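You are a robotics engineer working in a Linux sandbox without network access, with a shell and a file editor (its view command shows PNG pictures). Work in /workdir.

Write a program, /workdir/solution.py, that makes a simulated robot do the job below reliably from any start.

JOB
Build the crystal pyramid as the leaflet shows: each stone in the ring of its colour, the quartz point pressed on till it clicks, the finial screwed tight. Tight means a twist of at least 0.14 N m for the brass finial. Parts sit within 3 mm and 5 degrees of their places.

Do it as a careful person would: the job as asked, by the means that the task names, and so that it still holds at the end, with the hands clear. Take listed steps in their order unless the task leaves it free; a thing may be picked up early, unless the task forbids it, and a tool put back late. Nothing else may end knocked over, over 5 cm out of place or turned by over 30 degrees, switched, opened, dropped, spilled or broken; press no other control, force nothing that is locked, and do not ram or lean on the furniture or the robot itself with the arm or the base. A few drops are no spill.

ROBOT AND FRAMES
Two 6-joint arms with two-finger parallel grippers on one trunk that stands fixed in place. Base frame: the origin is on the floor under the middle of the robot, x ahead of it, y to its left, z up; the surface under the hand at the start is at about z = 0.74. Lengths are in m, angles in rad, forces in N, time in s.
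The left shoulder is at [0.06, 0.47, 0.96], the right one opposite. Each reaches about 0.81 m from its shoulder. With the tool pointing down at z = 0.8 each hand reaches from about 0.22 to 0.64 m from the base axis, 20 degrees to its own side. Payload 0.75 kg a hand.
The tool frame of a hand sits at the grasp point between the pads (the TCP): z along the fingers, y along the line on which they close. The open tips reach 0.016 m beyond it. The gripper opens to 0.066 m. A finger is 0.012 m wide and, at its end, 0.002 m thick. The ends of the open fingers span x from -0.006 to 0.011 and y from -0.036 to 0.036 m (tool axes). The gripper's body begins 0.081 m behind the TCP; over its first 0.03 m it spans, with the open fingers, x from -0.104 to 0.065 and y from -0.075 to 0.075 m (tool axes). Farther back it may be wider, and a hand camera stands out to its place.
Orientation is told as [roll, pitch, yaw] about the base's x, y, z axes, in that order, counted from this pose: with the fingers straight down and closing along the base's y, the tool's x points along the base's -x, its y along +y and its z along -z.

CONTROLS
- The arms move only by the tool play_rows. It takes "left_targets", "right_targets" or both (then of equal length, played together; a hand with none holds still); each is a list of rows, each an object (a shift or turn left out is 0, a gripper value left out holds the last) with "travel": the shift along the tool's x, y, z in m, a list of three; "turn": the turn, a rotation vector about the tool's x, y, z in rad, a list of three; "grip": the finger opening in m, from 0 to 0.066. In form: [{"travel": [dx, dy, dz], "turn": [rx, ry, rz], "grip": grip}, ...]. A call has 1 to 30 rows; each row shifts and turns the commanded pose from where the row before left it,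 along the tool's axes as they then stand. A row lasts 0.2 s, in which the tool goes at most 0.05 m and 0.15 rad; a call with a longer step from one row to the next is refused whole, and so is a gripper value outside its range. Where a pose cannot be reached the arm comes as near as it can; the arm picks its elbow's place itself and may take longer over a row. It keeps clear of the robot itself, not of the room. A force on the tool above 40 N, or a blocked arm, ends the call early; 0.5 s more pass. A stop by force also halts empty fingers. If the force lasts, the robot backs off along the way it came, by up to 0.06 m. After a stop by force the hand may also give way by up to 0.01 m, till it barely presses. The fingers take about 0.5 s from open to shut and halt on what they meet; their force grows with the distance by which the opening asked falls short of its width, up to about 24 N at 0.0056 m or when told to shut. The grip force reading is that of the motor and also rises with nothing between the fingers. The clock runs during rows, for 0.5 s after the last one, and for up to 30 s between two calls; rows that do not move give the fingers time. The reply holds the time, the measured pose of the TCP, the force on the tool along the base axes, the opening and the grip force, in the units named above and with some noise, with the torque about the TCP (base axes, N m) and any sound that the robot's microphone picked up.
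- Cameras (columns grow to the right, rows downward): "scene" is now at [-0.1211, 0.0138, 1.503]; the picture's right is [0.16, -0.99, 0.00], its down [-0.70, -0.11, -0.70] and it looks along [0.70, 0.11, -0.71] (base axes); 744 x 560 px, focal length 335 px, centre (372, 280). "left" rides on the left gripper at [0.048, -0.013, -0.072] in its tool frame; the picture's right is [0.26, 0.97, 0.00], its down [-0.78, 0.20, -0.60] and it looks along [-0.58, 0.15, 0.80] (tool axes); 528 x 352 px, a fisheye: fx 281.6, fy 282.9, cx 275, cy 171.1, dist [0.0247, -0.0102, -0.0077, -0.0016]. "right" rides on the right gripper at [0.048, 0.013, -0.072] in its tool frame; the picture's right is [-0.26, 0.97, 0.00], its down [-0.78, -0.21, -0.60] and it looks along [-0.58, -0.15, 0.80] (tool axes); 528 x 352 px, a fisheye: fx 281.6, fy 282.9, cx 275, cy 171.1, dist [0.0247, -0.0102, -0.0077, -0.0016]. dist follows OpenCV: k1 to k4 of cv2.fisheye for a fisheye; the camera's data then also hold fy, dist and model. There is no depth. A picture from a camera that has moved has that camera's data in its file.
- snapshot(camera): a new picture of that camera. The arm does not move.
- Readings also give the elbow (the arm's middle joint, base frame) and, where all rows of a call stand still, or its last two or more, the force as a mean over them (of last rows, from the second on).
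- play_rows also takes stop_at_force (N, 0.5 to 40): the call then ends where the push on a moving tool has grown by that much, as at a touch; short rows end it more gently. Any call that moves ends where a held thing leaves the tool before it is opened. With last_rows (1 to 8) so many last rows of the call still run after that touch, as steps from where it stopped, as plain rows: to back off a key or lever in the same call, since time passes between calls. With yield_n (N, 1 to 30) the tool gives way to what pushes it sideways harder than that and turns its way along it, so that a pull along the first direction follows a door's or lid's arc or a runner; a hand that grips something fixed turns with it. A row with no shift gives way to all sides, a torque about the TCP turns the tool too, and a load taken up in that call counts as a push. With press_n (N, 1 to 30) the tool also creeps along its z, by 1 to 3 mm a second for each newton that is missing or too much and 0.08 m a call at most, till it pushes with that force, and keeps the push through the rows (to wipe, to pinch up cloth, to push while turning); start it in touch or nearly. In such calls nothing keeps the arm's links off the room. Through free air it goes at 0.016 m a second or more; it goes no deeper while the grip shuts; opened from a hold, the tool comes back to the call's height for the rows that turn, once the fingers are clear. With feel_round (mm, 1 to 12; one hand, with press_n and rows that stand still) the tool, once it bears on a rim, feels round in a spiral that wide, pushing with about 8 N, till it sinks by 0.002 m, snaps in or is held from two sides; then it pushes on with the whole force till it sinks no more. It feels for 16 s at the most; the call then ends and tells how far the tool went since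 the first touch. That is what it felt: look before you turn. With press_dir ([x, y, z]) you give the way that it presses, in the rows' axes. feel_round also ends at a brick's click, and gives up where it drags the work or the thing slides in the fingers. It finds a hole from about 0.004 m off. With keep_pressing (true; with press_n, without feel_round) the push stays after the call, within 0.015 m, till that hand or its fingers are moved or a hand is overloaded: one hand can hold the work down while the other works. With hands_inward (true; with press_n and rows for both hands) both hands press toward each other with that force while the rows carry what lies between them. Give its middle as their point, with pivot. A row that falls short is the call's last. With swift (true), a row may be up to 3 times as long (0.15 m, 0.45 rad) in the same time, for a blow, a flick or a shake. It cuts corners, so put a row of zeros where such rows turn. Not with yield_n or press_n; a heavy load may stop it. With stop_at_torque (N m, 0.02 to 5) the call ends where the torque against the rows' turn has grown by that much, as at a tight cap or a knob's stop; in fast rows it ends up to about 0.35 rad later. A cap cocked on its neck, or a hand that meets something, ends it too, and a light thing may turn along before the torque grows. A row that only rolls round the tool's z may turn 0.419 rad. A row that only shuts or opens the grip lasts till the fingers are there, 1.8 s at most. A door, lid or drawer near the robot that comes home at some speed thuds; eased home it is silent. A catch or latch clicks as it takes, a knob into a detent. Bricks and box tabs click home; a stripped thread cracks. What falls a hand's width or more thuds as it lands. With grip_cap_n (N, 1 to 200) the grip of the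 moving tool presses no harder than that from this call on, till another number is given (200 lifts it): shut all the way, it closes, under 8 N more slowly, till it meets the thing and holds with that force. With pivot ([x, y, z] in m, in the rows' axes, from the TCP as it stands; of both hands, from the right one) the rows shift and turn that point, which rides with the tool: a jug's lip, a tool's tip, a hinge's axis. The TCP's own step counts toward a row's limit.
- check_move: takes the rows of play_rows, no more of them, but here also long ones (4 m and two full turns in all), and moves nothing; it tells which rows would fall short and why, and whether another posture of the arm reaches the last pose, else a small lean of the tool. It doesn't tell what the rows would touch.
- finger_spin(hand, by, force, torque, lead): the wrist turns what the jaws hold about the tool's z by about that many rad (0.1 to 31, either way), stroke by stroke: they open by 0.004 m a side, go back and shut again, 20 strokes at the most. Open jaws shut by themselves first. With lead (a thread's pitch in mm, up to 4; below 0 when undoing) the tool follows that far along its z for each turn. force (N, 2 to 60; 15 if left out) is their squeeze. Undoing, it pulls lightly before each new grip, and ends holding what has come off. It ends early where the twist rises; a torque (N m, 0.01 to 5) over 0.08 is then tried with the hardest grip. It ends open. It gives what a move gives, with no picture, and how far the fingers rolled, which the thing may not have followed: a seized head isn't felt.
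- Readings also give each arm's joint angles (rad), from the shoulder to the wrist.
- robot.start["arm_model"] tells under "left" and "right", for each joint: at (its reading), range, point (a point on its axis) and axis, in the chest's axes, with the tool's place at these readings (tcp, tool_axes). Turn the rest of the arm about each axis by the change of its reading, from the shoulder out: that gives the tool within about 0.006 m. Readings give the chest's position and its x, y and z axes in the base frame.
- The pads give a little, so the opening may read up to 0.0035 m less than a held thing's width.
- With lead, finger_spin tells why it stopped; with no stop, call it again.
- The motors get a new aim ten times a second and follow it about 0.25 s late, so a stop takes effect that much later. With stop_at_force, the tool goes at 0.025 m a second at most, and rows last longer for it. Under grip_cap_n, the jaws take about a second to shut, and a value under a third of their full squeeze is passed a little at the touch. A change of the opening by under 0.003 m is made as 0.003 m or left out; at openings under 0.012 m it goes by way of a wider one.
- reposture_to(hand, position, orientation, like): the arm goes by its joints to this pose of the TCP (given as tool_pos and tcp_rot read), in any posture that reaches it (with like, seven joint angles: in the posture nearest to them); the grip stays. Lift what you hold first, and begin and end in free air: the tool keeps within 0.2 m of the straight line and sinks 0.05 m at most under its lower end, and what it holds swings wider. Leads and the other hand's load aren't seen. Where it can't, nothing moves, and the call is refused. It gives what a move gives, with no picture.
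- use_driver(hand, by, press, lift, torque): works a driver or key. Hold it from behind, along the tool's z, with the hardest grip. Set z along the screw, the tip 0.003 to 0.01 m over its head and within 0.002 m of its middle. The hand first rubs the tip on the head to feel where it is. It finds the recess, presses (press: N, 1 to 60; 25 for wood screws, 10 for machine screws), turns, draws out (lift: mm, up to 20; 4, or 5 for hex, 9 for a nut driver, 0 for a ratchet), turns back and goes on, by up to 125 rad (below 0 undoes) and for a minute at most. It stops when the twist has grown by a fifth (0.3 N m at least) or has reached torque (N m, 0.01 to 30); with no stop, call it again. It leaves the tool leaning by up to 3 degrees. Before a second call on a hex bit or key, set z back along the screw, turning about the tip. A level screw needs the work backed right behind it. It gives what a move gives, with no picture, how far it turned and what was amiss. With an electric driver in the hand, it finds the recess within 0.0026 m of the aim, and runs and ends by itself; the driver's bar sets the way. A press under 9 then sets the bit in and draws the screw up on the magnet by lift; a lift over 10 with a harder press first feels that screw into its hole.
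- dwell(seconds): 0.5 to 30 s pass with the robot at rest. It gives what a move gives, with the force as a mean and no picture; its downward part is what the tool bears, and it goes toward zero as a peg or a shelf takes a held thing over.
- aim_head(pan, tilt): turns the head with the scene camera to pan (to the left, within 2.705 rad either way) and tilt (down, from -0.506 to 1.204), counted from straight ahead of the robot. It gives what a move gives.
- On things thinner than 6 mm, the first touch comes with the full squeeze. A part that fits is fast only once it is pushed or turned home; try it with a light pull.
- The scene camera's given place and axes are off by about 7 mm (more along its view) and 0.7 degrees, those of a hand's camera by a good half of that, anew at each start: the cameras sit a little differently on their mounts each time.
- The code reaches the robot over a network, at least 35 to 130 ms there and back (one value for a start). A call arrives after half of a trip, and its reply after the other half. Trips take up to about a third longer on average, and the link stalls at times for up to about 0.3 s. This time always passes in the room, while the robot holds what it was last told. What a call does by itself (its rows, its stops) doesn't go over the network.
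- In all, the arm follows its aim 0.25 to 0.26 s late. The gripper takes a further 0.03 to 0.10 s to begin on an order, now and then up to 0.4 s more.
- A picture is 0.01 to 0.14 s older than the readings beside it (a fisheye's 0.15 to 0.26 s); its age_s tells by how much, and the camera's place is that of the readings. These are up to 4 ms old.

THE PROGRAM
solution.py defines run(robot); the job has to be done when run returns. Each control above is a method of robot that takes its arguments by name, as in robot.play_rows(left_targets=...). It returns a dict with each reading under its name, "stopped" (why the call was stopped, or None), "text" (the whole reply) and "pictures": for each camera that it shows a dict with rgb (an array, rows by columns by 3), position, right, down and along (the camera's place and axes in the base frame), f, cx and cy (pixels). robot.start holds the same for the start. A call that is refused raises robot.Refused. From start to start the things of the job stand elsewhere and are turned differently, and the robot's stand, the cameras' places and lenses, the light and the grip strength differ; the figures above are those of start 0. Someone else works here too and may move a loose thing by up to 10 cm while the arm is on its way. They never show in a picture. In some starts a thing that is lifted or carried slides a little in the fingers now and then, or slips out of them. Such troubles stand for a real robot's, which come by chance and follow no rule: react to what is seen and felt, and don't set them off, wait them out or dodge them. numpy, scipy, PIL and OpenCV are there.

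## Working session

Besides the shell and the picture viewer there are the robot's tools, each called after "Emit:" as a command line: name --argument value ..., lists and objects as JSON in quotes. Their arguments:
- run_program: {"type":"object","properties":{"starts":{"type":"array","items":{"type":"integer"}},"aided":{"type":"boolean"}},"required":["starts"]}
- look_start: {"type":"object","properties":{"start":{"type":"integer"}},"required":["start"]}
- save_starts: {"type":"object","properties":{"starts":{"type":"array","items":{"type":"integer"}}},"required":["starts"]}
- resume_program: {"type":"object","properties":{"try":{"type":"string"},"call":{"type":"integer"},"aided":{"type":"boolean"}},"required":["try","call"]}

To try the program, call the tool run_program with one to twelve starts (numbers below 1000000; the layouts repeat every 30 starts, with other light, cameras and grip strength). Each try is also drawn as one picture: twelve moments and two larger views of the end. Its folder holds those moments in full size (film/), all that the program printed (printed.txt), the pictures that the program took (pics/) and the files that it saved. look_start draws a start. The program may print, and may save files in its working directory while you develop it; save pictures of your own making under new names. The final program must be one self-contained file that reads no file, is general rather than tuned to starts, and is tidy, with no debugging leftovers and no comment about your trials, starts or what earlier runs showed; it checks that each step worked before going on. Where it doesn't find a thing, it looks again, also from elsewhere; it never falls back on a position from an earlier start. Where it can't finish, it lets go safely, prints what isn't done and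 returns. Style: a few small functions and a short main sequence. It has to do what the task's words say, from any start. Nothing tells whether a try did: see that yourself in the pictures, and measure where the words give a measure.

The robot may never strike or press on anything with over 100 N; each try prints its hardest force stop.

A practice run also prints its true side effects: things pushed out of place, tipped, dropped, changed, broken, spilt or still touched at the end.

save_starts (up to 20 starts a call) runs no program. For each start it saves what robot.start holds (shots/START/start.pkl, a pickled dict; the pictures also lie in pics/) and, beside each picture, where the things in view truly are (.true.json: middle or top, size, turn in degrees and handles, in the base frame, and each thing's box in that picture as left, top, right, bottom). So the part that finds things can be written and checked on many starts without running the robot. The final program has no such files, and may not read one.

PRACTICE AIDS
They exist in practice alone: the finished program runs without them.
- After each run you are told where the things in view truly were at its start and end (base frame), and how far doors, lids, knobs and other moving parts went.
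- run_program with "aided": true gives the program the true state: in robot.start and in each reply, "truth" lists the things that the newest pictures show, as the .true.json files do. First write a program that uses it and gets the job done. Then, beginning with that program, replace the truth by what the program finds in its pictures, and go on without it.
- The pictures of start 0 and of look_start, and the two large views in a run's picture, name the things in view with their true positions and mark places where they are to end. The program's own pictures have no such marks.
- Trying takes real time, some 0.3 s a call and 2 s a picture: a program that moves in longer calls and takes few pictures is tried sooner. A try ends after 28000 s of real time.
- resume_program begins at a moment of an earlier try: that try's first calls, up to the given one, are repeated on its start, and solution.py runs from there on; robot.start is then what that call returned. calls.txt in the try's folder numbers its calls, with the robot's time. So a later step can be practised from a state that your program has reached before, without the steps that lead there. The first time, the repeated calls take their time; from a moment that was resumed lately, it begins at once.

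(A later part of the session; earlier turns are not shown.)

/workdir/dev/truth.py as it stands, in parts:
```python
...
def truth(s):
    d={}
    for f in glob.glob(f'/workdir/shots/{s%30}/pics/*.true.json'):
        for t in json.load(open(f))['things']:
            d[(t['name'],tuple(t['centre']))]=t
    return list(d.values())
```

```bash
mkdir -p /workdir/src; cd /workdir/src; cat > a_poses.py <<'EOF'
"""Builds the crystal pyramid.

Lengths are in metres unless a table says millimetres; poses are 4x4 matrices in the base frame.
"""
import cv2
import numpy as np
from numpy.linalg import inv, norm
from scipy.spatial.transform import Rotation

TABLE = 0.74
MM = 0.001
QUARTERS = np.arange(4) * np.pi / 2


class Trouble(Exception):
    """A step did not work."""


# ---------------------------------------------------------------------------------------------- poses

def frame(place=(0, 0, 0), turn=(0, 0, 0)):
    pose = np.eye(4)
    pose[:3, :3] = cv2.Rodrigues(np.array(turn, float))[0]
    pose[:3, 3] = place
    return pose


def yawed(angle, place=(0, 0, 0)):
    return frame(place, (0, 0, angle))


def pitched(angle, place=(0, 0, 0)):
    return frame(place, (0, angle, 0))


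def raised(pose, height):
    return frame((0, 0, height)) @ pose


def screw(pose):
    """The shift and the rotation vector of a pose, as six numbers."""
    return np.r_[pose[:3, 3], Rotation.from_matrix(pose[:3, :3]).as_rotvec()]


def carry(pose, points):
    return points @ pose[:3, :3].T + pose[:3, 3]


def unit(vectors):
    return vectors / np.maximum(norm(vectors, axis=-1, keepdims=True), 1e-12)


def heading(vector):
    return np.arctan2(vector[1], vector[0])


def ring(radius, count):
    angles = (np.arange(count) + 0.5) * 2 * np.pi / count
    return radius * np.c_[np.cos(angles), np.sin(angles), np.zeros(count)]


def fourfold(x, y, z=0.0):
    return [carry(yawed(angle), np.array([x, y, z])) for angle in QUARTERS]


EOF
cat > b_shapes.py <<'EOF'
# ---------------------------------------------------------------------------------------------- shapes

class Shape:
    """A rigid thing, given in millimetres: cone frusta, and edges and colours on its flat faces."""

    def __init__(self, solids=(), marks=(), spots=(), slab=None):
        self.colours = [solid[0] for solid in solids]
        self.solids = np.array([np.r_[a, b, ra, rb] for _, a, b, ra, rb in solids]).reshape(-1, 8) * MM
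        self.marks = np.concatenate([np.zeros((0, 6)), *marks]) * MM
        self.rims = np.concatenate([np.zeros((0, 6)), *map(rim_edges, self.solids)])
        self.skin = np.concatenate([np.zeros((0, 3)), *map(skin_points, self.solids)])
        self.spots = [(colour, np.array(place) * MM) for colour, place in spots]
        if slab is not None:
            self.skin = np.r_[self.skin, slab_points(*np.array(slab) * MM)]
        if not spots:
            self.spots = [(colour, place) for colour, solid in zip(self.colours, self.solids) for place in core_points(solid)]


def lathe(colour, profile, at=(0, 0)):
    """Frusta through a list of (height, radius)."""
    return [(colour, (*at[:2], z0), (*at[:2], z1), r0, r1) for (z0, r0), (z1, r1) in zip(profile, profile[1:]) if z1 > z0]


def dome(height, radius, start=0.0):
    return [(height + radius * np.sin(a), radius * np.cos(a)) for a in np.arange(start, np.pi / 2 + 0.01, np.pi / 12)]


def circle(centre, radius, count=20):
    """Edge samples: rows of place and direction."""
    around = ring(1.0, count)
    return np.c_[centre + radius * around, np.cross((0, 0, 1), around)]


def polygon(corners, count=24):
    steps = np.linspace(0.04, 0.96, count)[:, None]
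    return np.concatenate([np.c_[a + steps * (b - a), np.tile(unit(b - a), (count, 1))]
                           for a, b in zip(np.array(corners, float), np.roll(corners, -1, 0))])


def axes_of(solid):
    axis = unit(solid[3:6] - solid[:3])
    across = unit(np.cross(axis, (0, 1, 0) if abs(axis[2]) > 0.9 else (0, 0, 1)))
    return np.array([across, np.cross(axis, across), axis])


def rim_edges(solid):
    axes = axes_of(solid)
    rims = [(end, circle(0, radius, int(radius / 0.0003) + 1)) for end, radius in ((solid[:3], solid[6]), (solid[3:6], solid[7]))]
    return np.concatenate([np.c_[end + rim[:, :3] @ axes, rim[:, 3:] @ axes] for end, rim in rims])


def sections(solid, spacing):
    count = int(norm(solid[3:6] - solid[:3]) / spacing) + 1
    for share in (np.arange(count) + 0.5) / count:
        yield solid[:3] + share * (solid[3:6] - solid[:3]), solid[6] + share * (solid[7] - solid[6])


def skin_points(solid):
    return np.concatenate([middle + ring(radius, 5 + int(radius / 0.0015)) @ axes_of(solid) for middle, radius in sections(solid, 0.005)])


def core_points(solid):
    return np.concatenate([middle + ring(radius / 2, 1 if radius < 0.007 else 4) * (radius >= 0.007) @ axes_of(solid)
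                           for middle, radius in sections(solid, 0.012)])


def slab_points(x0, x1, y0, y1, top):
    xs, ys = np.meshgrid(*[np.linspace(a, b, int((b - a) / 0.007) + 2) for a, b in ((x0, x1), (y0, y1))])
    return np.c_[xs.ravel(), ys.ravel(), np.full(xs.size, top)]


def moved(pose, solids):
    return np.c_[carry(pose, solids[:, :3]), carry(pose, solids[:, 3:6]), solids[:, 6:]]


def meets_solids(solids, eye, rays, margin=0.0):
    """Tells which of the stretches from eye to eye + ray pass through a frustum."""
    span = solids[:, 3:6] - solids[:, :3]
    length, axis, start = norm(span, axis=1), unit(span), eye - solids[:, :3]
    slope = (solids[:, 7] - solids[:, 6]) / length
    height, rise = (start * axis).sum(1), rays @ axis.T + 1e-12
    radius = solids[:, 6] + slope * height + margin
    a = (rays * rays).sum(1)[:, None] - rise ** 2 * (1 + slope ** 2)
    b = rays @ start.T - rise * (height + slope * radius)
    c = (start * start).sum(1) - height ** 2 - radius ** 2
    ends = (-margin - height) / rise, (length + margin - height) / rise
    first, last = np.maximum(np.minimum(*ends), 0), np.minimum(np.maximum(*ends), 1)
    nearest = np.clip(-b / (a + 1e-15), first, last)
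    inside = np.min([(a * t + 2 * b) * t + c for t in (first, last, nearest)], 0) < 0
    return (inside & (first < last)).any(1)


def side_edges(solid, eye):
    """The two lines along which a frustum's outline runs, seen from the eye."""
    axes, span = axes_of(solid), solid[3:6] - solid[:3]
    x, y, z = axes @ (eye - solid[:3])
    touch = (solid[6] + (solid[7] - solid[6]) / norm(span) * z) / max(np.hypot(x, y), 1e-9)
    if abs(touch) >= 1:
        return np.zeros((0, 6))
    angles = np.arctan2(y, x) + np.array([1, -1]) * np.arccos(touch)
    out = np.c_[np.cos(angles), np.sin(angles)] @ axes[:2]
    return np.concatenate([np.c_[middle + radius * out, unit(span + (solid[7] - solid[6]) * out)]
                           for middle, radius in sections(solid, 0.002)])


def box_planes(x0, x1, y0, y1, z0, z1):
    """A box as rows of outward normal and offset, in millimetres."""
    return np.c_[np.r_[-np.eye(3), np.eye(3)], [-x0, -y0, -z0, x1, y1, z1]]


def hand_blocks(opening):
    """The hand as convex blocks in the tool frame; the first four are the fingers."""
    blocks = []
    for side in (1, -1):
        inner = (0, -1, -0.1, -1.3)
        wedge = [inner, (-1, 0, 0.365, 7.4), (1, 0, 0.39, 11.6), (0, 1, 0.47, 10.4), *box_planes(-25, 30, -1, 26, -81, 17)]
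        knuckle = [inner, (1, 0, 0.9, 0), *box_planes(-20, 30.5, 0, 26, -81, -24)]
        for planes in (np.array(wedge, float), np.array(knuckle, float)):
            planes[:, 3] += planes[:, 1] * opening / 2 / MM
            blocks.append(planes * (1, side, 1, 1))
    blocks += [box_planes(-21, 21, -76, 76, -112, -81), box_planes(-32, 32, -40, 40, -260, -81),
               box_planes(20, 66, -30, 30, -102, -69), box_planes(-106, -20, -35, 35, -150, -100)]
    return [planes * (1, 1, 1, MM) / norm(planes[:, :3], axis=1, keepdims=True) for planes in blocks]


def meets_blocks(blocks, eye, rays, margin=0.0):
    """Tells which of the stretches from eye to eye + ray pass through a convex block."""
    met = np.zeros(len(rays), bool)
    for planes in blocks:
        rate = rays @ planes[:, :3].T + 1e-12
        crossing = (planes[:, 3] + margin - planes[:, :3] @ eye) / rate
        met |= np.where(rate < 0, crossing, 0).max(1).clip(0) < np.where(rate > 0, crossing, 1).min(1).clip(None, 1)
    return met


def gap_to_blocks(blocks, points):
    if not len(points):
        return np.inf
    return min((points @ planes[:, :3].T - planes[:, 3]).max(1).min() for planes in blocks)


EOF
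cat > c_kit.py <<'EOF'
# ---------------------------------------------------------------------------------------------- the kit

STONES = ('blue', 'pink', 'purple', 'green')
PLINTH_TOP = 0.026
POCKETS, INNER, CORNERS = fourfold(60, 0, 26), fourfold(40, 40, 26), fourfold(72, 72, 26)
HOLES = [np.array([0, 0, 26.0])] + INNER + CORNERS


def eyes(places):
    return [solid for place in places for solid in lathe('copper', [(0, 8), (12, 8)], place)]


def bars(places, height):
    ends = [np.array([x, y, height]) for x, y, _ in places]
    return [('copper', a + 7 * unit(b - a), b - 7 * unit(b - a), 3, 3) for a, b in zip(ends, np.roll(ends, 1, 0))]


def post(length):
    return Shape(lathe('copper', [(0, 6), (length, 6), (length, 3), (length + 9, 3), (length + 13, 0.8)]))


PLINTH = Shape(
    marks=[polygon(fourfold(92, 92, 26))] + [circle(place, 6.7, 16) for place in HOLES]
    + [circle(place, radius) for place in POCKETS for radius in (11.4, 15)],
    spots=[('walnut', place) for x, y in ((84, 84), (84, 55), (84, -55), (84, 20), (84, -20), (22, 0)) for place in fourfold(x, y, 26)]
    + [(colour, place + 13.2 * out) for colour, place in zip(STONES, POCKETS) for out in ring(1, 6)],
    slab=(-92, 92, -92, 92, 26))
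SPINDLE = Shape(lathe('brass', [(0, 6), (20, 6), (20, 5), (60, 5), (61, 4)]))
DISC = Shape(lathe('black', [(0, 24.5), (10, 24.5)]))
COIL = Shape(lathe('copper', [(0, 9.5), (24, 9.5)]))
QUARTZ = Shape(lathe('brass', [(0, 9.5), (12, 9.5)]) + lathe('white', [(12, 10), (34, 10), (46, 0.5)]))
TALL_POST, SHORT_POST = post(100), post(50)
STONE = {colour: Shape(lathe(colour, [(0, 10)] + dome(21, 10))) for colour in STONES}
TIE = Shape(eyes(CORNERS) + bars(CORNERS, 6))
PYRAMID = Shape(eyes(INNER) + bars(INNER, 6) + [('copper', a, b, 3.5, 3.5) for a, b in zip(fourfold(34, 34, 8), fourfold(5, 5, 52))]
                + lathe('copper', [(50, 10), (60, 10)]) + lathe('brass', [(60, 3), (72, 3)]))
FINIAL = Shape(lathe('brass', dome(11.3, 13, -np.pi / 3)))


EOF
cat > d_vision.py <<'EOF'
# ---------------------------------------------------------------------------------------------- pictures

# Colour classes against the mat: mean and spread of log(red / green), log(blue / green) and log(brightness).
PALETTE = [
    ('mat', 0.00, 0.00, -0.05, 0.04, 0.05, 0.20),
    ('wood', 0.22, -0.22, 0.15, 0.06, 0.08, 0.20),
    ('walnut', 0.31, -0.15, -0.50, 0.07, 0.08, 0.20),
    ('black', 0.05, 0.05, -1.40, 0.12, 0.15, 0.50),
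    ('white', 0.06, 0.10, 0.30, 0.05, 0.06, 0.15),
    ('copper', 0.55, -0.35, -0.15, 0.15, 0.15, 0.35),
    ('brass', 0.28, -0.90, -0.25, 0.10, 0.30, 0.30),
    ('blue', -0.40, 0.80, -0.60, 0.20, 0.25, 0.30),
    ('pink', 0.52, 0.25, 0.00, 0.14, 0.10, 0.30),
    ('purple', 0.40, 0.75, -0.60, 0.20, 0.25, 0.30),
    ('green', -0.65, -0.25, -0.50, 0.25, 0.15, 0.30),
]
CLASSES = list(dict.fromkeys(row[0] for row in PALETTE))


def sample(image, pixels):
    flat = pixels.reshape(-1, 2).astype('f4')
    padded = np.resize(flat, (len(flat) // 512 + 1, 512, 2))
    values = cv2.remap(image, padded, None, cv2.INTER_LINEAR, borderMode=cv2.BORDER_REPLICATE)
    return values.reshape(-1, *image.shape[2:])[:len(flat)].reshape(*pixels.shape[:-1], *image.shape[2:])


class Picture:
    """A picture with its lens and its camera's pose; a hand's picture also knows where the fingers are."""

    def __init__(self, data, pose, mount=None, opening=0.0):
        self.rgb, self.pose, self.mount = data['rgb'], pose, mount
        self.focal = np.array([data['f'], data.get('fy', data['f'])])
        self.centre = np.array([data['cx'], data['cy']])
        self.fisheye = np.r_[np.array(data['dist'])[::-1], 1] if mount is not None else None
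        self.fingers = hand_blocks(opening)[:4] if mount is not None else []
        self.light = cv2.GaussianBlur((self.rgb.astype('f4') / 128) ** 2.2, (0, 0), 0.7)
        self.likeness = None

    def project(self, points):
        local = carry(inv(self.pose), points)
        if self.fisheye is None:
            return self.centre + self.focal * local[..., :2] / np.maximum(local[..., 2:], 0.01)
        angle = np.minimum(np.arctan2(norm(local[..., :2], axis=-1), local[..., 2]), 1.35)[..., None]
        return self.centre + self.focal * unit(local[..., :2]) * angle * np.polyval(self.fisheye, angle ** 2)

    def shows(self, points, solids=None, margin=0.001):
        """Tells which points lie in the picture, clear of the fingers and of the given solids."""
        pixels, eye = self.project(points), self.pose[:3, 3]
        seen = (pixels > 4).all(1) & (pixels < np.array(self.rgb.shape[1::-1]) - 5).all(1) & (norm(pixels - self.centre, axis=1) < self.limit())
        if self.fingers:
            to_tool = self.mount @ inv(self.pose)
            seen[seen] = ~meets_blocks(self.fingers, self.mount[:3, 3], (points[seen] - eye) @ to_tool[:3, :3].T, margin)
        if solids is not None and len(solids):
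            seen[seen] = ~meets_solids(solids, eye, (points[seen] - eye) * 0.97, margin)
        return seen

    def limit(self):
        return np.inf if self.fisheye is None else 1.02 * self.focal[0]

    def mat_colours(self):
        points = raised(np.eye(4), TABLE)[:3, 3] + slab_points(0.33, 0.55, -0.3, 0.35, 0)
        return sample(self.rgb, self.project(points[self.shows(points)]))

    def classify(self, mat):
        """Works out, for each pixel, how likely each colour class is."""
        logs = np.log((cv2.GaussianBlur(self.rgb.astype('f4'), (0, 0), 0.6) + 6) / (mat + 6)).astype('f4')
        traits = np.dstack([logs[..., 0] - logs[..., 1], logs[..., 2] - logs[..., 1], logs[..., :2].mean(2)])
        odds = np.zeros((*logs.shape[:2], len(CLASSES)), 'f4')
        for name, *numbers in PALETTE:
            mean, spread = np.array(numbers, 'f4').reshape(2, 3)
            odds[..., CLASSES.index(name)] += (1 + (((traits - mean) / spread) ** 2).sum(2) / 8) ** -5.5 / spread.prod() ** 0.5
        self.likeness = (255 * odds / (odds.sum(2, keepdims=True) + 1e-3)).astype('u1')


def outline(picture, shape, pose, others):
    """The visible edge samples of a thing: places, pixels, picture normals, and whether they bound its silhouette."""
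    eye = carry(inv(pose), picture.pose[:3, 3])
    edges = np.concatenate([shape.rims, *(side_edges(solid, eye) for solid in shape.solids)])
    step = unit(np.cross(edges[:, :3] - eye, edges[:, 3:]))
    hit = [meets_solids(shape.solids, eye, 3 * (edges[:, :3] + sign * 1e-4 * step - eye)) for sign in (1, -1)]
    edges[hit[0], 3:] *= -1
    marks = shape.marks[~meets_solids(shape.solids, eye, 0.99 * (shape.marks[:, :3] - eye))]
    edges = np.r_[edges[hit[0] != hit[1]], marks]
    bounds = np.arange(len(edges)) < len(edges) - len(marks)
    points = carry(pose, edges[:, :3])
    seen = picture.shows(points, others)
    points, pixels = points[seen], picture.project(points[seen])
    along = unit(picture.project(points + 1e-4 * unit(edges[seen, 3:]) @ pose[:3, :3].T) - pixels)
    return points, pixels, np.c_[-along[:, 1], along[:, 0]], bounds[seen]


def find_edges(picture, pixels, normals, radius, favour=1.0):
    """Looks along each normal for the best step in colour; gives its distance in pixels and its contrast."""
    steps = np.arange(-radius - 1, radius + 1.01, 0.5)
    line = sample(picture.light, pixels[:, None] + normals[:, None] * steps[:, None])
    slope = norm(line[:, 2:] - line[:, :-2], axis=2)
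    contrast = slope / (norm(line[:, 1:-1], axis=2) + 0.15)
    steps, rows = steps[1:-1], np.arange(len(pixels))
    peak = np.pad((slope[:, 1:-1] >= slope[:, 2:]) & (slope[:, 1:-1] >= slope[:, :-2]), ((0, 0), (1, 1)))
    merit = peak * np.minimum(contrast, 0.3) * favour * np.exp(-0.5 * (steps / radius) ** 2)
    best = merit.argmax(1).clip(1, len(steps) - 2)
    a, b, c = (slope[rows, best + k] for k in (-1, 0, 1))
    return steps[best] + 0.25 * (a - c) / np.minimum(a - 2 * b + c, -1e-9), (peak * contrast)[rows, best]


def colour_steps(picture, shape, pixels, normals, bounds, radius):
    """Along each normal, how much each place looks like the step from the thing's colours to others."""
    own = picture.likeness[..., [CLASSES.index(colour) for colour in set(shape.colours)]].sum(2, dtype='f4') / 255
    steps = np.arange(-radius - 2.5, radius + 2.51, 0.5)
    line = sample(own, pixels[:, None] + normals[:, None] * steps[:, None])
    return np.where(bounds[:, None], 0.2 + line[:, :-8] * (1 - line[:, 8:]), 1)


def fit(pictures, shape, pose, spread, others=None, radii=(6, 4, 3, 2, 2), prior=None):
    """Lays a thing's edges on those in the pictures, within a spread (six numbers, own axes) about the prior pose.

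    Gives the pose, the share of its edges that were found, and the information matrix of the pictures.
    """
    prior, stiffness = pose if prior is None else prior, np.diag(np.array(spread, float) ** -2)
    for radius in radii:
        slopes, misses, contrasts = [], [], []
        for picture in pictures:
            points, pixels, normals, bounds = outline(picture, shape, pose, others)
            favour = colour_steps(picture, shape, pixels, normals, bounds, radius) if shape.colours else 1.0
            miss, contrast = find_edges(picture, pixels, normals, radius, favour)
            shift = np.stack([((picture.project(points + 1e-6 * axis) - pixels) * normals).sum(1) / 1e-6 for axis in pose[:3, :3].T], 1)
            slopes.append(np.c_[shift, np.cross(carry(inv(pose), points), shift)])
            misses.append(miss)
            contrasts.append(contrast)
        slopes, misses, clear = np.concatenate(slopes), np.concatenate(misses), np.concatenate(contrasts) > 0.06
        change, noise = np.zeros(6), 0.25 * radius
        for scale in (4, 2, 1, 1, 1):
            weights = clear / (1 + ((misses - slopes @ change) / (scale * noise)) ** 2) ** 2 / (2 * noise) ** 2
            information = slopes.T @ (slopes * weights[:, None])
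            change = np.linalg.solve(information + stiffness, slopes.T @ (weights * misses) - stiffness @ screw(inv(prior) @ pose))
        pose = pose @ frame(change[:3], change[3:])
    found = clear & (np.abs(misses - slopes @ change) < 0.9)
    return pose, found.sum() / (len(found) + 8), information


EOF
cat > e_survey.py <<'EOF'
class Survey:
    """The colours that several pictures show over a patch of the table, layer by layer."""
    CELL = 0.002

    def __init__(self, pictures, low, high, known=()):
        self.pictures, self.layers = pictures, {}
        self.grid = np.stack(np.meshgrid(*map(np.arange, low, high, (self.CELL,) * 2), indexing='ij'), -1)
        self.covers = [self.cover(picture, known) for picture in pictures]

    @staticmethod
    def cover(picture, known):
        """The pixels of a picture that no known thing hides."""
        free = np.ones(picture.rgb.shape[:2], 'u1')
        if len(known):
            sizes = 0.005 * picture.focal[0] / norm(known - picture.pose[:3, 3], axis=1)
            for (u, v), size in zip(picture.project(known).round().astype(int).tolist(), np.ceil(sizes).astype(int).tolist()):
                cv2.circle(free, (u, v), size, 0, -1)
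        return free

    def layer(self, level):
        """The mean likeness of each class at one height; the last plane tells where anything was seen."""
        if level not in self.layers:
            points = np.dstack([self.grid, np.full(self.grid.shape[:2], TABLE + 0.005 * level)]).reshape(-1, 3)
            total = np.zeros((len(points), len(CLASSES) + 1), 'f4')
            for picture, free in zip(self.pictures, self.covers):
                seen = np.flatnonzero(picture.shows(points, margin=0.002))
                u, v = picture.project(points[seen]).round().astype(int).T
                weight = free[v, u] / norm(points[seen] - picture.pose[:3, 3], axis=1)
                total[seen] += np.c_[picture.likeness[v, u] / 255, np.ones(len(seen))] * weight[:, None]
            self.layers[level] = (total / (total[:, -1:] + 1e-3)).T.reshape(-1, *self.grid.shape[:2])
        return self.layers[level]

    def gather(self, probes):
        """For each cell, the mean likeness at probes (classes, place) set about it, and the share of them seen."""
        sums = np.zeros((2, *self.grid.shape[:2]), 'f4')
        for names, place in probes:
            layer = self.layer(round(place[2] / 0.005))
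            shifts = [round(x / self.CELL) for x in place[:2]]
            target = [slice(max(-k, 0), max(n - max(k, 0), 0)) for k, n in zip(shifts, sums.shape[1:])]
            source = [slice(max(k, 0), max(n + min(k, 0), 0)) for k, n in zip(shifts, sums.shape[1:])]
            for name in names:
                sums[(0, *target)] += layer[(CLASSES.index(name), *source)]
            sums[(1, *target)] += layer[(-1, *source)]
        return sums[0] / (sums[1] + 0.1 * len(probes)), sums[1] / len(probes)

    def search(self, shape, stances):
        """Where a thing is most likely to be, resting in one of the stances; gives the score and the pose."""
        best = (-1.0, None)
        for stance in stances:
            own, _ = self.gather([((colour,), carry(stance, place)) for colour, place in shape.spots])
            around, _ = self.gather([(('mat', 'wood'), place) for place in halo(carry(stance, shape.skin))])
            score = cv2.GaussianBlur(own * (0.2 + around), (0, 0), 1)
            cell = np.unravel_index(score.argmax(), score.shape)
            if score[cell] > best[0]:
                best = (score[cell], frame((*self.grid[cell], TABLE)) @ stance)
        return best


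def halo(points):
    """Places on the table just outside the convex footprint of some points."""
    corners = cv2.convexHull(points[:, :2].astype('f4'))[:, 0].astype(float)
    middle, directions = corners.mean(0), ring(1, 16)[:, :2]
    sides = unit(np.roll(corners, -1, 0) - corners) @ np.array([[0, -1], [1, 0]])
    reach = (((corners - middle) * sides).sum(1) + 0.008) / np.maximum(directions @ sides.T, 1e-6)
    return np.c_[middle + directions * reach.min(1)[:, None], np.zeros(16)]


EOF
cat > ../dev/build.py <<'EOF'
import sys,glob
def source(extra=()):
    return ''.join(open(f).read() for f in sorted(glob.glob('/workdir/src/*.py'))+list(extra))
if __name__=='__main__':
    open('/workdir/solution.py','w').write(source(sys.argv[1:]).rstrip()+'\n')
EOF
cat > ../dev/S.py <<'EOF'
import glob as _g, pickle, json, sys, time
for _f in sorted(_g.glob('/workdir/src/*.py')): exec(compile(open(_f).read(),_f,'exec'))
np.set_printoptions(precision=2,suppress=True,linewidth=200)
glob=_g
def loadpic(f):
    f=f[:-4] if f.endswith('.png') else f
    p=json.load(open(f+'.json')); p['rgb']=cv2.imread(f+'.png')[...,::-1].copy(); return p
def campose(p):
    T=np.eye(4); T[:3,:3]=Rotation.from_matrix(np.array([p['right'],p['down'],p['along']]).T).as_matrix(); T[:3,3]=p['position']; return T
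def draw(pic,items,box=None,scale=3,others=None,gamma=1):
    im=cv2.resize((255*(pic.rgb[...,::-1]/255.)**gamma).astype('u1'),None,fx=scale,fy=scale,interpolation=cv2.INTER_CUBIC); allp=[]
    for shape,pose in items:
        P,uv,nr,b=outline(pic,shape,pose,others); allp.append(uv)
        for (u,v),k in zip((uv+.5)*scale-.5,b): cv2.circle(im,(int(round(u)),int(round(v))),0 if scale<3 else 1,(255,255,0) if k else (0,255,0),-1)
    if box:
        uv=np.concatenate(allp); c=(uv.min(0)+uv.max(0))/2*scale if len(uv) else np.array([0,0]); im=cv2.getRectSubPix(im,(box,box),tuple(np.round(c)))
    return im
def grid(ims,out,cols=4):
    h=max(i.shape[0] for i in ims); w=max(i.shape[1] for i in ims); M=np.zeros((-(-len(ims)//cols)*h,cols*w,3),'u1')
    for k,im in enumerate(ims): M[k//cols*h:k//cols*h+im.shape[0],k%cols*w:k%cols*w+im.shape[1]]=im
    cv2.imwrite(out,M)
def readlog(d):
    out=[]
    with open(d+'/log.pkl','rb') as f:
        while True:
            try: out.append(pickle.load(f))
            except EOFError: return out
EOF
cd ..; cat > /tmp/t.py <<'EOF'
import sys; sys.path.insert(0,'/workdir/dev')
from S import *; from truth import truth
for s in range(30):
    p=pickle.load(open(f'shots/{s}/start.pkl','rb'))['pictures']['scene']; t0=time.time()
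    pic=Picture(p,campose(p)); pic.classify(np.median(pic.mat_colours(),0))
    S=Survey([pic],(0.17,-0.35),(0.75,0.45)); sc,T=S.search(PLINTH,[yawed(a) for a in np.arange(0,2*np.pi,np.pi/24)])
    T2,q,I=fit([pic],PLINTH,T,[.01,.01,1e-4,1e-4,1e-4,.1],radii=(3,2,2))
    pl=[t for t in truth(s) if 'plinth' in t['name']][0]
    print(s,round(sc,2),(T[:2,3]-pl['centre'][:2])*1e3,(T2[:2,3]-pl['centre'][:2])*1e3,round((np.degrees(heading(T2[:,0]))-pl['yaw'])%360,1),round(q,2),round(time.time()-t0,1))
EOF
python3 /tmp/t.py
```

```text
0 0.55 [-7.  2.] [-8.47  2.1 ] 89.7 0.94 2.0
1 0.47 [-2.  6.] [-3.13  5.78] 89.3 0.81 1.9
2 0.42 [ 2. 15.] [ 1.59 13.7 ] 90.3 0.88 1.9
3 0.54 [-20.  -7.] [-20.13  -8.11] 89.8 0.89 2.0
4 0.58 [ 8. -4.] [ 8.09 -3.61] 90.5 0.87 2.1
5 0.51 [-16.   4.] [-15.45   2.18] 90.5 0.81 1.9
6 0.5 [-13.   2.] [-12.74   3.12] 89.9 0.83 1.9
7 0.53 [ 0. -3.] [ 0.1  -4.66] 90.2 0.84 1.9
8 0.49 [ 6. 12.] [5.34 8.83] 90.2 0.89 2.0
9 0.45 [-8.  9.] [-8.52  5.27] 90.4 0.87 1.9
10 0.57 [ 8. -1.] [ 6.04 -0.91] 89.7 0.83 1.9
11 0.47 [-3.  7.] [-5.37  6.75] 90.1 0.87 1.9
12 0.45 [-26.   1.] [-24.85  -1.94] 89.1 0.81 1.9
13 0.44 [13. -8.] [13.7  -4.99] 91.0 0.79 2.0
14 0.39 [ 0. 21.] [-0.31 16.48] 90.5 0.82 2.0
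15 0.52 [ 5. -4.] [ 2.54 -4.9 ] 89.7 0.8 2.1
16 0.5 [ 2. -6.] [ 1.31 -6.21] 90.0 0.84 2.0
17 0.5 [2. 7.] [2.02 6.78] 90.4 0.86 1.9
18 0.54 [-8. -1.] [-8.19 -0.67] 90.4 0.94 2.0
19 0.49 [12.  6.] [11.51  4.1 ] 89.6 0.8 2.0
20 0.55 [ 3. 10.] [0.79 8.44] 90.5 0.92 2.0
21 0.49 [-3.  5.] [-3.45  7.92] 90.5 0.81 2.0
22 0.52 [-2.  9.] [-2.49  8.05] 89.8 0.9 1.9
23 0.55 [-13.  -2.] [-13.71  -2.32] 89.5 0.86 2.0
24 0.47 [-18. -13.] [-17.91 -12.86] 89.1 0.76 1.9
25 0.51 [ 4. -3.] [ 3.31 -4.49] 90.0 0.93 1.9
26 0.49 [  2. -16.] [  1.56 -15.33] 89.5 0.86 1.9
27 0.49 [ 0. -7.] [ 1.08 -7.45] 89.6 0.84 1.9
28 0.41 [  1. -13.] [ -0.32 -12.75] 89.4 0.81 1.9
29 0.36 [ -1. -12.] [ -1.17 -11.8 ] 89.5 0.76 1.9
```

```bash
cd /workdir/src; cat > f_arm.py <<'EOF'
# ---------------------------------------------------------------------------------------------- the arms

DOWN = np.diag([-1.0, 1, -1, 1])
ELBOW_OFFSET, UPPER_ARM, FOREARM, HAND = 0.0595, 0.3001, 0.3001, 0.1998
JOINT_LOW, JOINT_HIGH = np.array([-2.5, -1.7, 0.3, -2.9, 0.2, -3.0]), np.array([2.5, 1.2, 3.0, 2.9, 2.15, 3.0])
JOINT_PLAY = np.array([0.002, 0.010, 0.005, 0.002, 0.003, 0.002])
OPEN = 0.066
MOUNTS = {1: frame((0.0483, -0.0128, -0.0724), (-0.544, -0.4186, 1.2642)),
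          -1: frame((0.0483, 0.0128, -0.0724), (-0.4487, -0.5822, 1.759))}
# Three straight edges of a finger, in millimetres, y counted from its pad.
FINGER_EDGES = np.array([[(-1.12, -0.14, 16.85), (-21.76, 5.61, -40.06)], [(4.76, -0.15, 16.8), (-1.12, -0.14, 16.85)],
                         [(17.63, 21.29, -27.52), (7.69, -0.2, 22.19)]])


def shoulder(side):
    return np.array([0.06, 0.47 * side, 0.96])


def forward(joints, side):
    return (yawed(-side * joints[0], shoulder(side)) @ pitched(joints[1]) @ pitched(joints[2], (ELBOW_OFFSET, 0, UPPER_ARM))
            @ yawed(-side * joints[3], (0, 0, FOREARM)) @ pitched(joints[4]) @ yawed(-side * joints[5]) @ frame((0, 0, HAND)))


def inverse(pose, side):
    """The elbow-up joint angles for a tool pose; out of reach, the elbow comes out straight."""
    wrist = pose[:3, 3] - HAND * pose[:3, 2] - shoulder(side)
    upper, crook = np.hypot(ELBOW_OFFSET, UPPER_ARM), np.arctan2(ELBOW_OFFSET, UPPER_ARM)
    bend = np.arccos(np.clip((wrist @ wrist - upper ** 2 - FOREARM ** 2) / (2 * upper * FOREARM), -1, 1))
    lift = np.arctan2(norm(wrist[:2]), wrist[2]) - np.arctan2(FOREARM * np.sin(bend), upper + FOREARM * np.cos(bend))
    hand = (yawed(heading(wrist)) @ pitched(lift + bend))[:3, :3].T @ pose[:3, :3]
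    return np.array([-side * heading(wrist), lift - crook, bend + crook, -side * heading(hand[:, 2]),
                     np.arccos(np.clip(hand[2, 2], -1, 1)), -side * np.arctan2(hand[2, 1], -hand[2, 0])])


def pointing(azimuth, tilt, place=(0, 0, 0)):
    """A tool pose whose camera faces the azimuth, with the fingers tilted from straight down towards it."""
    return yawed(azimuth, place) @ pitched(-tilt) @ DOWN


class Arm:
    """One arm: its readings, its calibration and its basic moves."""

    def __init__(self, robot, name):
        self.robot, self.name, self.side = robot, name, 1 if name == 'left' else -1
        self.offsets, self.mount, self.mat = np.zeros(6), MOUNTS[self.side], None
        self.note(robot.start)
        self.sent, self.taut, self.adrift = self.joints, np.zeros(6), True

    def note(self, reply):
        read = frame(reply[self.name + '_tool_pos'], Rotation.from_euler('xyz', reply[self.name + '_tcp_rot']).as_rotvec())
        self.joints, self.opening, self.reply = inverse(read @ DOWN, self.side), reply[self.name + '_width'], reply

    @property
    def pose(self):
        return forward(self.joints + self.offsets, self.side)

    def joints_for(self, pose):
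        return inverse(pose, self.side) - self.offsets

    def slack(self, pose):
        """How far the joints would be from their ends at a pose; below zero it is out of reach."""
        joints = inverse(pose, self.side)
        return min((joints - self.offsets - JOINT_LOW).min(), (JOINT_HIGH - joints + self.offsets).min(), joints[2] - JOINT_LOW[2])

    def bearing(self, place):
        return heading(place[:2] - shoulder(self.side)[:2])

    def play(self, path, grip=None, **options):
        """Sends the arm through a list of joint angles, a row each. Gives the reason if it was stopped."""
        rows, poses = [], [forward(joints, self.side) for joints in [self.sent, *path]]
        for before, after in zip(poses, poses[1:]):
            step = screw(inv(before) @ after)
            count = int(max(norm(step[:3]) / 0.048, norm(step[3:]) / 0.145)) + 1
            for k in range(count):
                travel = frame(turn=-step[3:] * k / count)[:3, :3] @ step[:3] / count
                rows.append({'travel': travel.tolist(), 'turn': (step[3:] / count).tolist()})
        if grip is not None:
            rows[0]['grip'] = float(np.clip(grip, 0, OPEN))
        for first in range(0, len(rows), 30):
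            self.note(self.robot.play_rows(**{self.name + '_targets': rows[first:first + 30]}, **options))
            stopped = self.reply['stopped'] or next((key for key in self.reply if 'out of reach' in key), None)
            if stopped:
                self.sent, self.adrift = self.joints, True
                return stopped
        self.sent = path[-1]

    def steer(self, path, **options):
        """Follows a list of tool poses from where the arm is, taking up each joint's play where it turns back."""
        goals, commands, last, command = [self.joints_for(pose) for pose in path], [], self.joints, self.sent
        for goal in goals:
            taut = np.clip(self.taut + (goal - last) / 0.002, -1, 1)
            command = command + goal - last + (taut - self.taut) * JOINT_PLAY
            commands.append(command)
            self.taut, last = taut, goal
        return self.play(commands, **options)

    def sweep(self, goal, grip=None):
        """Moves by the joints to a pose in free air, without sagging under the straight line."""
        if self.slack(goal) < -0.03:
            raise Trouble('a pose is out of reach')
        start, end = self.sent, self.joints_for(goal)
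        heights = [forward(joints, self.side)[2, 3] for joints in (start, end)]
        count = int(max(norm(goal[:3, 3] - self.pose[:3, 3]) / 0.028, np.abs(end - start).max() / 0.09)) + 2
        path = []
        for share in (1 - np.cos(np.pi * np.arange(1, count + 1) / count)) / 2:
            pose = forward(start + share * (end - start), self.side)
            lifted = inverse(raised(pose, max(np.interp(share, (0, 1), heights) - pose[2, 3], 0)), self.side)
            path.append(lifted if lifted[2] > JOINT_LOW[2] else start + share * (end - start))
        self.taut = np.clip(self.taut + (end - start) / 0.01, -1, 1)
        stopped = self.play(path, grip)
        if stopped:
            raise Trouble(stopped)

    def reposture(self, joints):
        """Goes to some joint angles as an absolute aim, after which the commanded pose is known again."""
        pose = forward(joints, self.side)
        self.note(self.robot.reposture_to(hand=self.name, position=pose[:3, 3].tolist(), like=np.insert(joints, 2, 0).tolist(),
                                          orientation=Rotation.from_matrix((pose @ DOWN)[:3, :3]).as_euler('xyz').tolist()))
        self.sent, self.adrift = joints, False

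    def rest_pose(self):
        place = np.array([0.28, 0.47 * self.side, 1.05])
        return pointing(self.bearing(place), 0, place)

    def picture(self):
        picture = Picture(self.robot.snapshot(camera=self.name)['pictures'][self.name], self.pose @ self.mount, self.mount, self.opening)
        picture.joints = self.joints
        if self.mat is not None:
            picture.classify(self.mat)
        return picture


EOF
cat > g_calib.py <<'EOF'
# ---------------------------------------------------------------------------------------------- calibration

def find_mount(arm, pictures):
    """The camera's true place on the hand, from the outline of the open fingers."""
    steps = np.linspace(0.08, 0.92, 16)[:, None]
    edges = [np.c_[(a + steps * (b - a) + (0, OPEN / 2 / MM, 0)) * (1, side, 1), np.tile(unit(b - a) * (side, 1, side), (16, 1))]
             for a, b in FINGER_EDGES for side in (1, -1)]
    fingers, blend = Shape(marks=edges), copy.copy(pictures[0])
    blend.pose, blend.fingers, blend.light = MOUNTS[arm.side], [], np.mean([picture.light for picture in pictures], 0)
    points, _, normals, _ = outline(blend, fingers, np.eye(4), None)
    shifts = np.stack(np.meshgrid(*[np.arange(-0.016, 0.0161, 0.0016)] * 3), -1).reshape(-1, 3)
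    pixels, bright = blend.project(points + shifts[:, None]), np.log(blend.light.mean(2) + 0.05)
    scores = (sample(bright, pixels + 4 * normals) - sample(bright, pixels - 4 * normals)).mean(1)
    pose, quality, _ = fit([blend], fingers, frame(shifts[scores.argmax()]), [0.005] * 3 + [0.0045] * 3, radii=(5, 3, 2, 2, 2))
    if quality < 0.5:
        raise Trouble('the fingers do not show in the hand camera')
    return inv(pose) @ MOUNTS[arm.side]


def plinth_views(arm, plinth, count):
    """Tool poses in free air that show the plinth, as unlike each other as can be."""
    poses, target = [], carry(plinth, HOLES[0] * MM)
    sight = arm.mount[:3, :3] @ unit(np.array([0, -0.28, 1]))
    for swing, tilt, lean, height in itertools.product((-1.1, -0.6, 0, 0.6, 1.1), (0, 0.25, 0.5), (-0.25, 0, 0.25), (0.915, 0.98)):
        pose = pointing(arm.bearing(target) + swing, tilt) @ frame(turn=(lean, 0, 0))
        eye, ray = carry(pose, arm.mount[:3, 3]), pose[:3, :3] @ sight
        pose[:3, 3] = target - eye + ray * (height + eye[2] - target[2]) / ray[2]
        if arm.slack(pose) > 0.1 and pose[0, 3] > 0.26:
            poses.append(pose)
    if not poses:
        return []
    joints = np.array([arm.joints_for(pose) for pose in poses]) * (1, 1, 1, 1, 1, 0.5)
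    chosen = [int(np.abs(joints[:, 3:]).sum(1).argmin())]
    while len(chosen) < min(count, len(poses)):
        chosen.append(int(norm(joints[:, None] - joints[chosen], axis=2).min(1).argmax()))
    return [poses[k] for k in sorted(chosen, key=lambda k: joints[k, 5])]


def find_plinth(picture, guess, others=None, reach=0.09):
    """The plinth's pose as one hand picture shows it, with the share of its edges found and their information."""
    survey = Survey([picture], guess[:2, 3] - 0.13 - reach, guess[:2, 3] + 0.13 + reach)
    _, pose = survey.search(PLINTH, [yawed(heading(guess[:, 0]) + turn) for turn in np.arange(-0.24, 0.25, 0.06)])
    return fit([picture], PLINTH, pose, [0.03] * 3 + [0.1] * 3, others, radii=(10, 8, 6, 4, 3, 2, 2))


def solve_offsets(arms, sightings, plinths):
    """Joint offsets and plinth poses that explain all sightings (arm, joints, plinth number, plinth in camera, information)."""
    whiteners = [inv(np.linalg.cholesky(inv(information) + np.diag([0.0004] * 3 + [0.002] * 3) ** 2)) for *_, information in sightings]

    def placed(numbers):
        return [yawed(yaw, (x, y, TABLE)) for x, y, yaw in numbers[12:].reshape(-1, 3)]

    def misses(numbers):
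        errors = [screw(inv(forward(joints + numbers[:12].reshape(2, 6)[arms.index(arm)], arm.side) @ arm.mount @ seen) @ placed(numbers)[k])
                  for arm, joints, k, seen, _ in sightings]
        return np.concatenate([w @ e for w, e in zip(whiteners, errors)] + [numbers[:12] / 0.04, (numbers - start)[12:] / 0.1])

    start = np.concatenate([arm.offsets for arm in arms] + [np.r_[pose[:2, 3], heading(pose[:, 0])] for pose in plinths])
    numbers = least_squares(misses, least_squares(misses, start).x, loss='soft_l1', f_scale=2).x
    for arm, offsets in zip(arms, numbers[:12].reshape(2, 6)):
        arm.offsets = offsets
    return placed(numbers)


EOF
python3 - <<'EOF'
s=open('a_poses.py').read()
s=s.replace("import cv2\nimport numpy as np\nfrom numpy.linalg import inv, norm\n","import copy\nimport itertools\n\nimport cv2\nimport numpy as np\nfrom numpy.linalg import inv, norm\nfrom scipy.optimize import least_squares\n")
open('a_poses.py','w').write(s)
EOF
cd ..; cat > /tmp/t.py <<'EOF'
import sys; sys.path.insert(0,'/workdir/dev')
from S import *; from truth import truth
class R: pass
G,X,RM=pickle.load(open('dev/finger.pkl','rb'))
for s in (7,22,25):
    d=f'runs/006_start{s}'; log=readlog(d); r=R(); r.start=log[0][3]; arms=[Arm(r,'left'),Arm(r,'right')]
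    fs=sorted(f for f in glob.glob(d+'/pics/*.png') if 'scene' not in f and '/000_' not in f); k=0; P={a:[] for a in arms}
    for n,name,kw,o in log:
        if name=='play_rows': [a.note(o) for a in arms]
        if name=='snapshot' and kw['camera']!='scene':
            a=arms[kw['camera']=='right']; p=Picture(loadpic(fs[k]),a.pose@a.mount,a.mount,a.opening); p.joints=a.joints; P[a].append(p); k+=1
    pl=[t for t in truth(s) if 'plinth' in t['name']][0]; T=yawed(np.radians(pl['yaw']+90),pl['centre'][:2]+[.74]); pls=[frame((.015,-.01,0))@T]; sight=[]
    for a in arms:
        t0=time.time(); a.mount=find_mount(a,P[a][:7]); print(s,a.name,len(P[a]),'mount',(a.mount-MOUNTS[a.side])[:3,3]*1e3,X[(s,a.side)][:3]*1e3,round(time.time()-t0,1))
        a.mat=np.median(np.concatenate([p.mat_colours() for p in P[a]]),0); Q=[]
        for p in P[a][::2]:
            p.mount=a.mount; p.pose=forward(p.joints+a.offsets,a.side)@a.mount; p.classify(a.mat)
            pose,q,I=find_plinth(p,pls[0]); Q.append(q)
            if q>.55:
                sight.append((a,p.joints,0,inv(p.pose)@pose,I))
                if len(sight)<3 or len(Q)<3: pls=solve_offsets(arms,sight,pls)
        pls=solve_offsets(arms,sight,pls); print(np.array(Q),a.offsets*1e3,round(time.time()-t0,1))
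    E=np.array([screw(inv(forward(j+a.offsets,a.side)@a.mount@Z)@pls[0]) for a,j,k,Z,I in sight])*1e3
    print('rms',E.std(0),'mean',E.mean(0),'plinth err',screw(inv(T)@pls[0])*1e3)
    pickle.dump(([(a.side,a.mount,j,Z,I) for a,j,k,Z,I in sight],T),open(f'/tmp/sight{s}.pkl','wb'))
EOF
python3 /tmp/t.py
```

```text
7 left 28 mount [ 5.59 -1.13 -4.45] [ 4.28 -1.63 -4.68] 0.2
[0.92 0.95 0.89 0.93 0.95 0.93 0.95 0.96 0.95 0.89 0.94 0.96 0.93 0.95] [  0.29  -6.1    3.87  16.73 -20.11  18.26] 4.5
7 right 12 mount [5.6  1.19 2.81] [4.38 1.07 2.32] 0.2
[0.96 0.94 0.18 0.97 0.89 0.93] [-15.17  -2.36   7.21  31.99 -31.84  24.22] 3.0
rms [0.27 0.4  0.45 1.88 1.8  1.57] mean [-0.05  0.04  0.1   0.48  0.37  0.11] plinth err [ 6.46  1.11  0.    0.    0.   11.79]
22 left 28 mount [ 5.42 -3.2  -4.14] [ 3.84 -3.47 -4.76] 0.2
[0.95 0.94 0.96 0.94 0.95 0.84 0.87 0.94 0.96 0.92 0.92 0.94 0.9  0.92] [ 0.94 -5.32  0.17 26.64 16.62 18.96] 4.7
22 right 12 mount [1.83 0.79 1.82] [0.42 0.82 1.32] 0.2
[0.89 0.93 0.96 0.91 0.96 0.91] [-24.36 -12.61  -0.01  89.91 -14.55 -50.89] 2.9
rms [0.41 0.31 0.39 2.18 2.24 2.1 ] mean [-0.02  0.03  0.02  0.34  1.36  0.14] plinth err [2.85 3.22 0.   0.   0.   9.9 ]
25 left 28 mount [-1.55 -3.19  2.64] [-2.86 -3.29  2.15] 0.2
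[0.95 0.96 0.98 0.94 0.91 0.93 0.97 0.97 0.96 0.93 0.92 0.96 0.95 0.9 ] [ -0.49  -5.53  -0.14  49.96 -10.01 -42.74] 4.6
25 right 12 mount [ 1.14 -2.9   0.66] [-0.11 -3.04  0.16] 0.3
[0.92 0.97 0.93 0.94 0.9  0.91] [-30.02 -24.8   38.63  50.22  11.9   27.44] 3.3
rms [0.43 0.41 0.42 1.48 1.62 2.5 ] mean [ 0.03  0.03  0.09  1.5   0.28 -0.43] plinth err [ -5.8    0.8    0.     0.     0.   -16.84]
```

```bash
cd /workdir; cat > /tmp/t.py <<'EOF'
import sys; sys.path.insert(0,'/workdir/dev')
from S import *; from truth import truth
for s in (7,22,25):
    S_,T=pickle.load(open(f'/tmp/sight{s}.pkl','rb'))
    for side in (1,-1):
      for mode in (0,1,2):
        V=[v for v in S_ if v[0]==side]; W=[inv(np.linalg.cholesky(inv(v[4])+np.diag([.0003]*3+[.001]*3)**2)) for v in V]
        def E(x):
            P=T@yawed(x[6],(0,0,0)); P=frame((x[7],x[8],x[9]))@P
            return [screw(inv(forward(j+x[:6],side)@frame(x[10:13])@m@Z)@P) for _,m,j,Z,I in V]
        pr=np.r_[[.04]*6,.01,[[.0003,.0003,1e-5],[.02,.02,1e-5],[.0003,.0003,1e-5]][mode],[[1e-5]*3,[1e-5]*3,[.003]*3][mode]]
        f=lambda x:np.concatenate([w@e for w,e in zip(W,E(x))]+[x/pr])
        r=least_squares(f,np.zeros(13),x_scale=pr); print(s,side,mode,round(r.cost,1),r.x*1e3,np.std(E(r.x),0)*1e3)
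EOF
python3 /tmp/t.py; grep -o '"name": "walnut[^}]*' runs/006_start7/pics/000_scene.true.json shots/7/pics/000_scene.true.json
```

```text
7 1 0 46.0 [ -2.61 -12.7   14.52  16.73 -23.52  19.12   3.54   0.71  -0.89  -0.     0.    -0.    -0.  ] [0.32 0.29 0.65 2.04 1.84 1.43]
7 1 1 23.3 [  0.4   -6.19   4.1   16.84 -20.37  18.72   0.25   0.91  -3.86  -0.    -0.    -0.    -0.  ] [0.28 0.36 0.43 2.02 1.82 1.42]
7 1 2 45.0 [ -3.29 -10.77  12.37  16.89 -23.34  18.92   4.12   0.67  -0.84  -0.     0.51  -0.35  -0.38] [0.31 0.34 0.63 2.02 1.83 1.42]
7 -1 0 37.0 [ -5.52 -11.61  22.42  28.81 -35.44  36.73  10.31   0.41   0.63  -0.     0.    -0.     0.  ] [0.37 0.51 0.77 0.88 1.23 1.86]
7 -1 1 15.7 [-17.8   -0.04   3.19  30.56 -30.82  31.49   2.21   8.56   0.37  -0.     0.     0.    -0.  ] [0.27 0.38 0.44 0.99 1.41 1.87]
7 -1 2 28.6 [ -6.11  -4.48   9.54  27.79 -31.67  36.39  10.57   0.27   0.4   -0.     2.9    0.29  -0.6 ] [0.39 0.22 0.84 0.89 1.17 1.89]
22 1 0 28.3 [-12.66  -4.4   -1.36  26.5   17.05  18.81   5.06  -0.18   0.23  -0.    -0.     0.    -0.  ] [0.36 0.34 0.3  1.61 2.11 1.57]
22 1 1 27.1 [-7.22 -5.26  0.01 26.47 16.86 19.18 -0.02 -2.86 -1.22 -0.   -0.    0.   -0.  ] [0.34 0.32 0.33 1.63 2.08 1.58]
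22 1 2 22.3 [-11.62  -3.    -1.39  26.56  16.34  18.42   3.62  -0.    -0.01   0.    -0.52   0.58  -0.72] [0.31 0.24 0.23 1.61 2.13 1.57]
22 -1 0 66.8 [-22.72 -18.79   9.84  88.95 -14.86 -46.7    8.01   0.79   1.15  -0.     0.     0.     0.  ] [0.66 0.6  0.55 1.78 0.98 2.5 ]
22 -1 1 31.1 [-27.41 -12.07  -1.01  89.19 -14.89 -45.8    2.11   4.82   2.24  -0.    -0.     0.     0.  ] [0.45 0.32 0.5  1.82 0.94 2.52]
22 -1 2 48.1 [-25.5  -15.23   2.34  88.66 -13.22 -46.54   5.27   0.38   0.55  -0.     2.52   1.9    0.3 ] [0.66 0.45 0.65 1.81 0.94 2.47]
25 1 0 81.0 [-14.34 -12.71  11.27  48.96 -13.29 -39.34  -2.66   0.83  -1.02  -0.     0.    -0.     0.  ] [0.45 0.47 0.63 1.82 1.72 2.52]
25 1 1 52.0 [-18.32  -5.73   0.25  49.29 -10.29 -42.14  -1.43   4.07  -1.79  -0.    -0.     0.    -0.  ] [0.44 0.45 0.35 1.71 1.57 2.56]
25 1 2 80.8 [-14.65 -13.01  11.57  48.97 -13.4  -39.28  -2.28   0.81  -1.    -0.     0.    -0.18   0.08] [0.45 0.46 0.64 1.82 1.72 2.52]
25 -1 0 9.9 [-25.89  -7.15   7.82  50.76  24.11  34.68 -20.36  -0.06  -0.04  -0.    -0.     0.    -0.  ] [0.35 0.17 0.27 0.91 0.74 0.91]
25 -1 1 7.3 [ -5.67 -10.92  14.35  50.79  21.54  35.84  -1.57 -11.01   5.99  -0.    -0.     0.    -0.  ] [0.31 0.16 0.3  0.93 0.77 0.89]
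25 -1 2 9.5 [-25.48  -8.19  10.96  50.83  22.37  34.38 -19.77  -0.04  -0.    -0.    -0.66  -0.21  -0.32] [0.34 0.16 0.28 0.91 0.72 0.92]
shots/7/pics/000_scene.true.json:"name": "walnut plinth", "centre": [0.392, 0.057, 0.753], "size": [0.184, 0.184, 0.026], "yaw": -92.0, "tilt": 0, "foot_top_z": [0.74, 0.766], "box": [341, 268, 411, 331]grep: runs/006_start7/pics/000_scene.true.json: No such file or directory
```

```bash
cd /workdir; cat > /tmp/t.py <<'EOF'
import sys; sys.path.insert(0,'/workdir/dev')
from S import *; from truth import truth
def chain(q,side,dl=np.zeros(4)):
    A=yawed(-side*q[0],shoulder(side))@pitched(q[1]); B=A@pitched(q[2],(ELBOW_OFFSET+dl[0],0,UPPER_ARM+dl[1])); C=B@yawed(-side*q[3],(0,0,FOREARM+dl[2])); D=C@pitched(q[4]); E=D@yawed(-side*q[5])@frame((0,0,HAND+dl[3]))
    return A,B,C,D,E
def torque(q,side):
    A,B,C,D,E=chain(q,side); pts=[(carry(A,np.array([.01,0,.2])),.8),(carry(B,np.array([0,0,.16])),.75),(carry(D,np.array([0,0,.08])),.85)]
    tq=lambda F,ax,k:sum(np.cross(p-F[:3,3],[0,0,-9.81*m])@F[:3,ax] for p,m in pts[k:])
    return np.array([0,tq(A,1,0),tq(B,1,1),-side*tq(C,2,2),tq(D,1,2),0])
DS=[]
for s in (7,22,25):
    S_,T=pickle.load(open(f'/tmp/sight{s}.pkl','rb'))
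    for side in (1,-1):
        V=[v for v in S_ if v[0]==side]; DS.append((side,T,[(m,j,Z,inv(np.linalg.cholesky(inv(I)+np.diag([.0003]*3+[.001]*3)**2)),torque(j,side)) for _,m,j,Z,I in V]))
print(np.array([v[4] for v in DS[0][2]])[:4])
fam={'none':[], 'flex':[0,1,2,3],'len':[4,5,6,7],'mount':[8,9,10],'base':[11,12,13],'flex+mount':[0,1,2,3,8,9,10],'gain':[14,15,16,17,18,19]}
for name,idx in fam.items():
    def E(x,k):
        g=np.zeros(20); g[idx]=x[54:]; side,T,V=DS[k]; y=x[9*k:9*k+9]; P=frame((y[7],y[8],0))@T@yawed(y[6])
        return [screw(inv(frame(g[11:14]*(1,side,1))@chain(j*(1+g[14:20])+y[:6]+tq*np.r_[0,g[:4],0],side,g[4:8])[-1]@frame(g[8:11]*(1,side,1))@m@Z)@P) for m,j,Z,w,tq in V]
    pr=np.r_[np.tile(np.r_[[.04]*6,.005,.0003,.0003],6),[.02]*len(idx)]
    f=lambda x:np.concatenate([v[3]@e for k in range(6) for v,e in zip(DS[k][2],E(x,k))]+[x/pr])
    r=least_squares(f,np.zeros(len(pr)),x_scale=pr,max_nfev=4); print(name,round(r.cost,1),r.x[54:]*1e3,np.concatenate([E(r.x,k) for k in range(6)]).std(0)*1e3)
EOF
python3 /tmp/t.py
```

```text
[[ 0.    7.32  3.56  0.   -0.04  0.  ]
 [ 0.    8.07  3.53  0.    0.03  0.  ]
 [ 0.    8.85  3.4   0.01 -0.12  0.  ]
 [ 0.    7.57  3.33  0.01  0.09  0.  ]]
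none 305.5 [] [0.47 0.48 0.63 2.58 2.19 2.03]
flex 249.6 [ 0.83 -0.47 -0.15 -1.22] [0.46 0.45 0.45 2.69 2.38 2.02]
len 234.7 [-1.43 -0.69 -1.51 -1.45] [0.46 0.42 0.49 2.04 2.14 2.01]
mount 302.1 [ 0.4   0.13 -0.14] [0.47 0.49 0.63 2.45 2.15 2.01]
base 226.6 [-0.64  2.58  1.15] [0.45 0.43 0.45 2.01 2.15 2.  ]
flex+mount 248.0 [ 1.02 -0.91 -0.04  2.73  0.01  0.28  0.93] [0.46 0.45 0.45 2.55 2.32 2.  ]
gain 246.2 [ 0.35  3.44 -0.63  1.14  0.2   1.44] [0.45 0.44 0.47 2.62 2.36 2.02]
```

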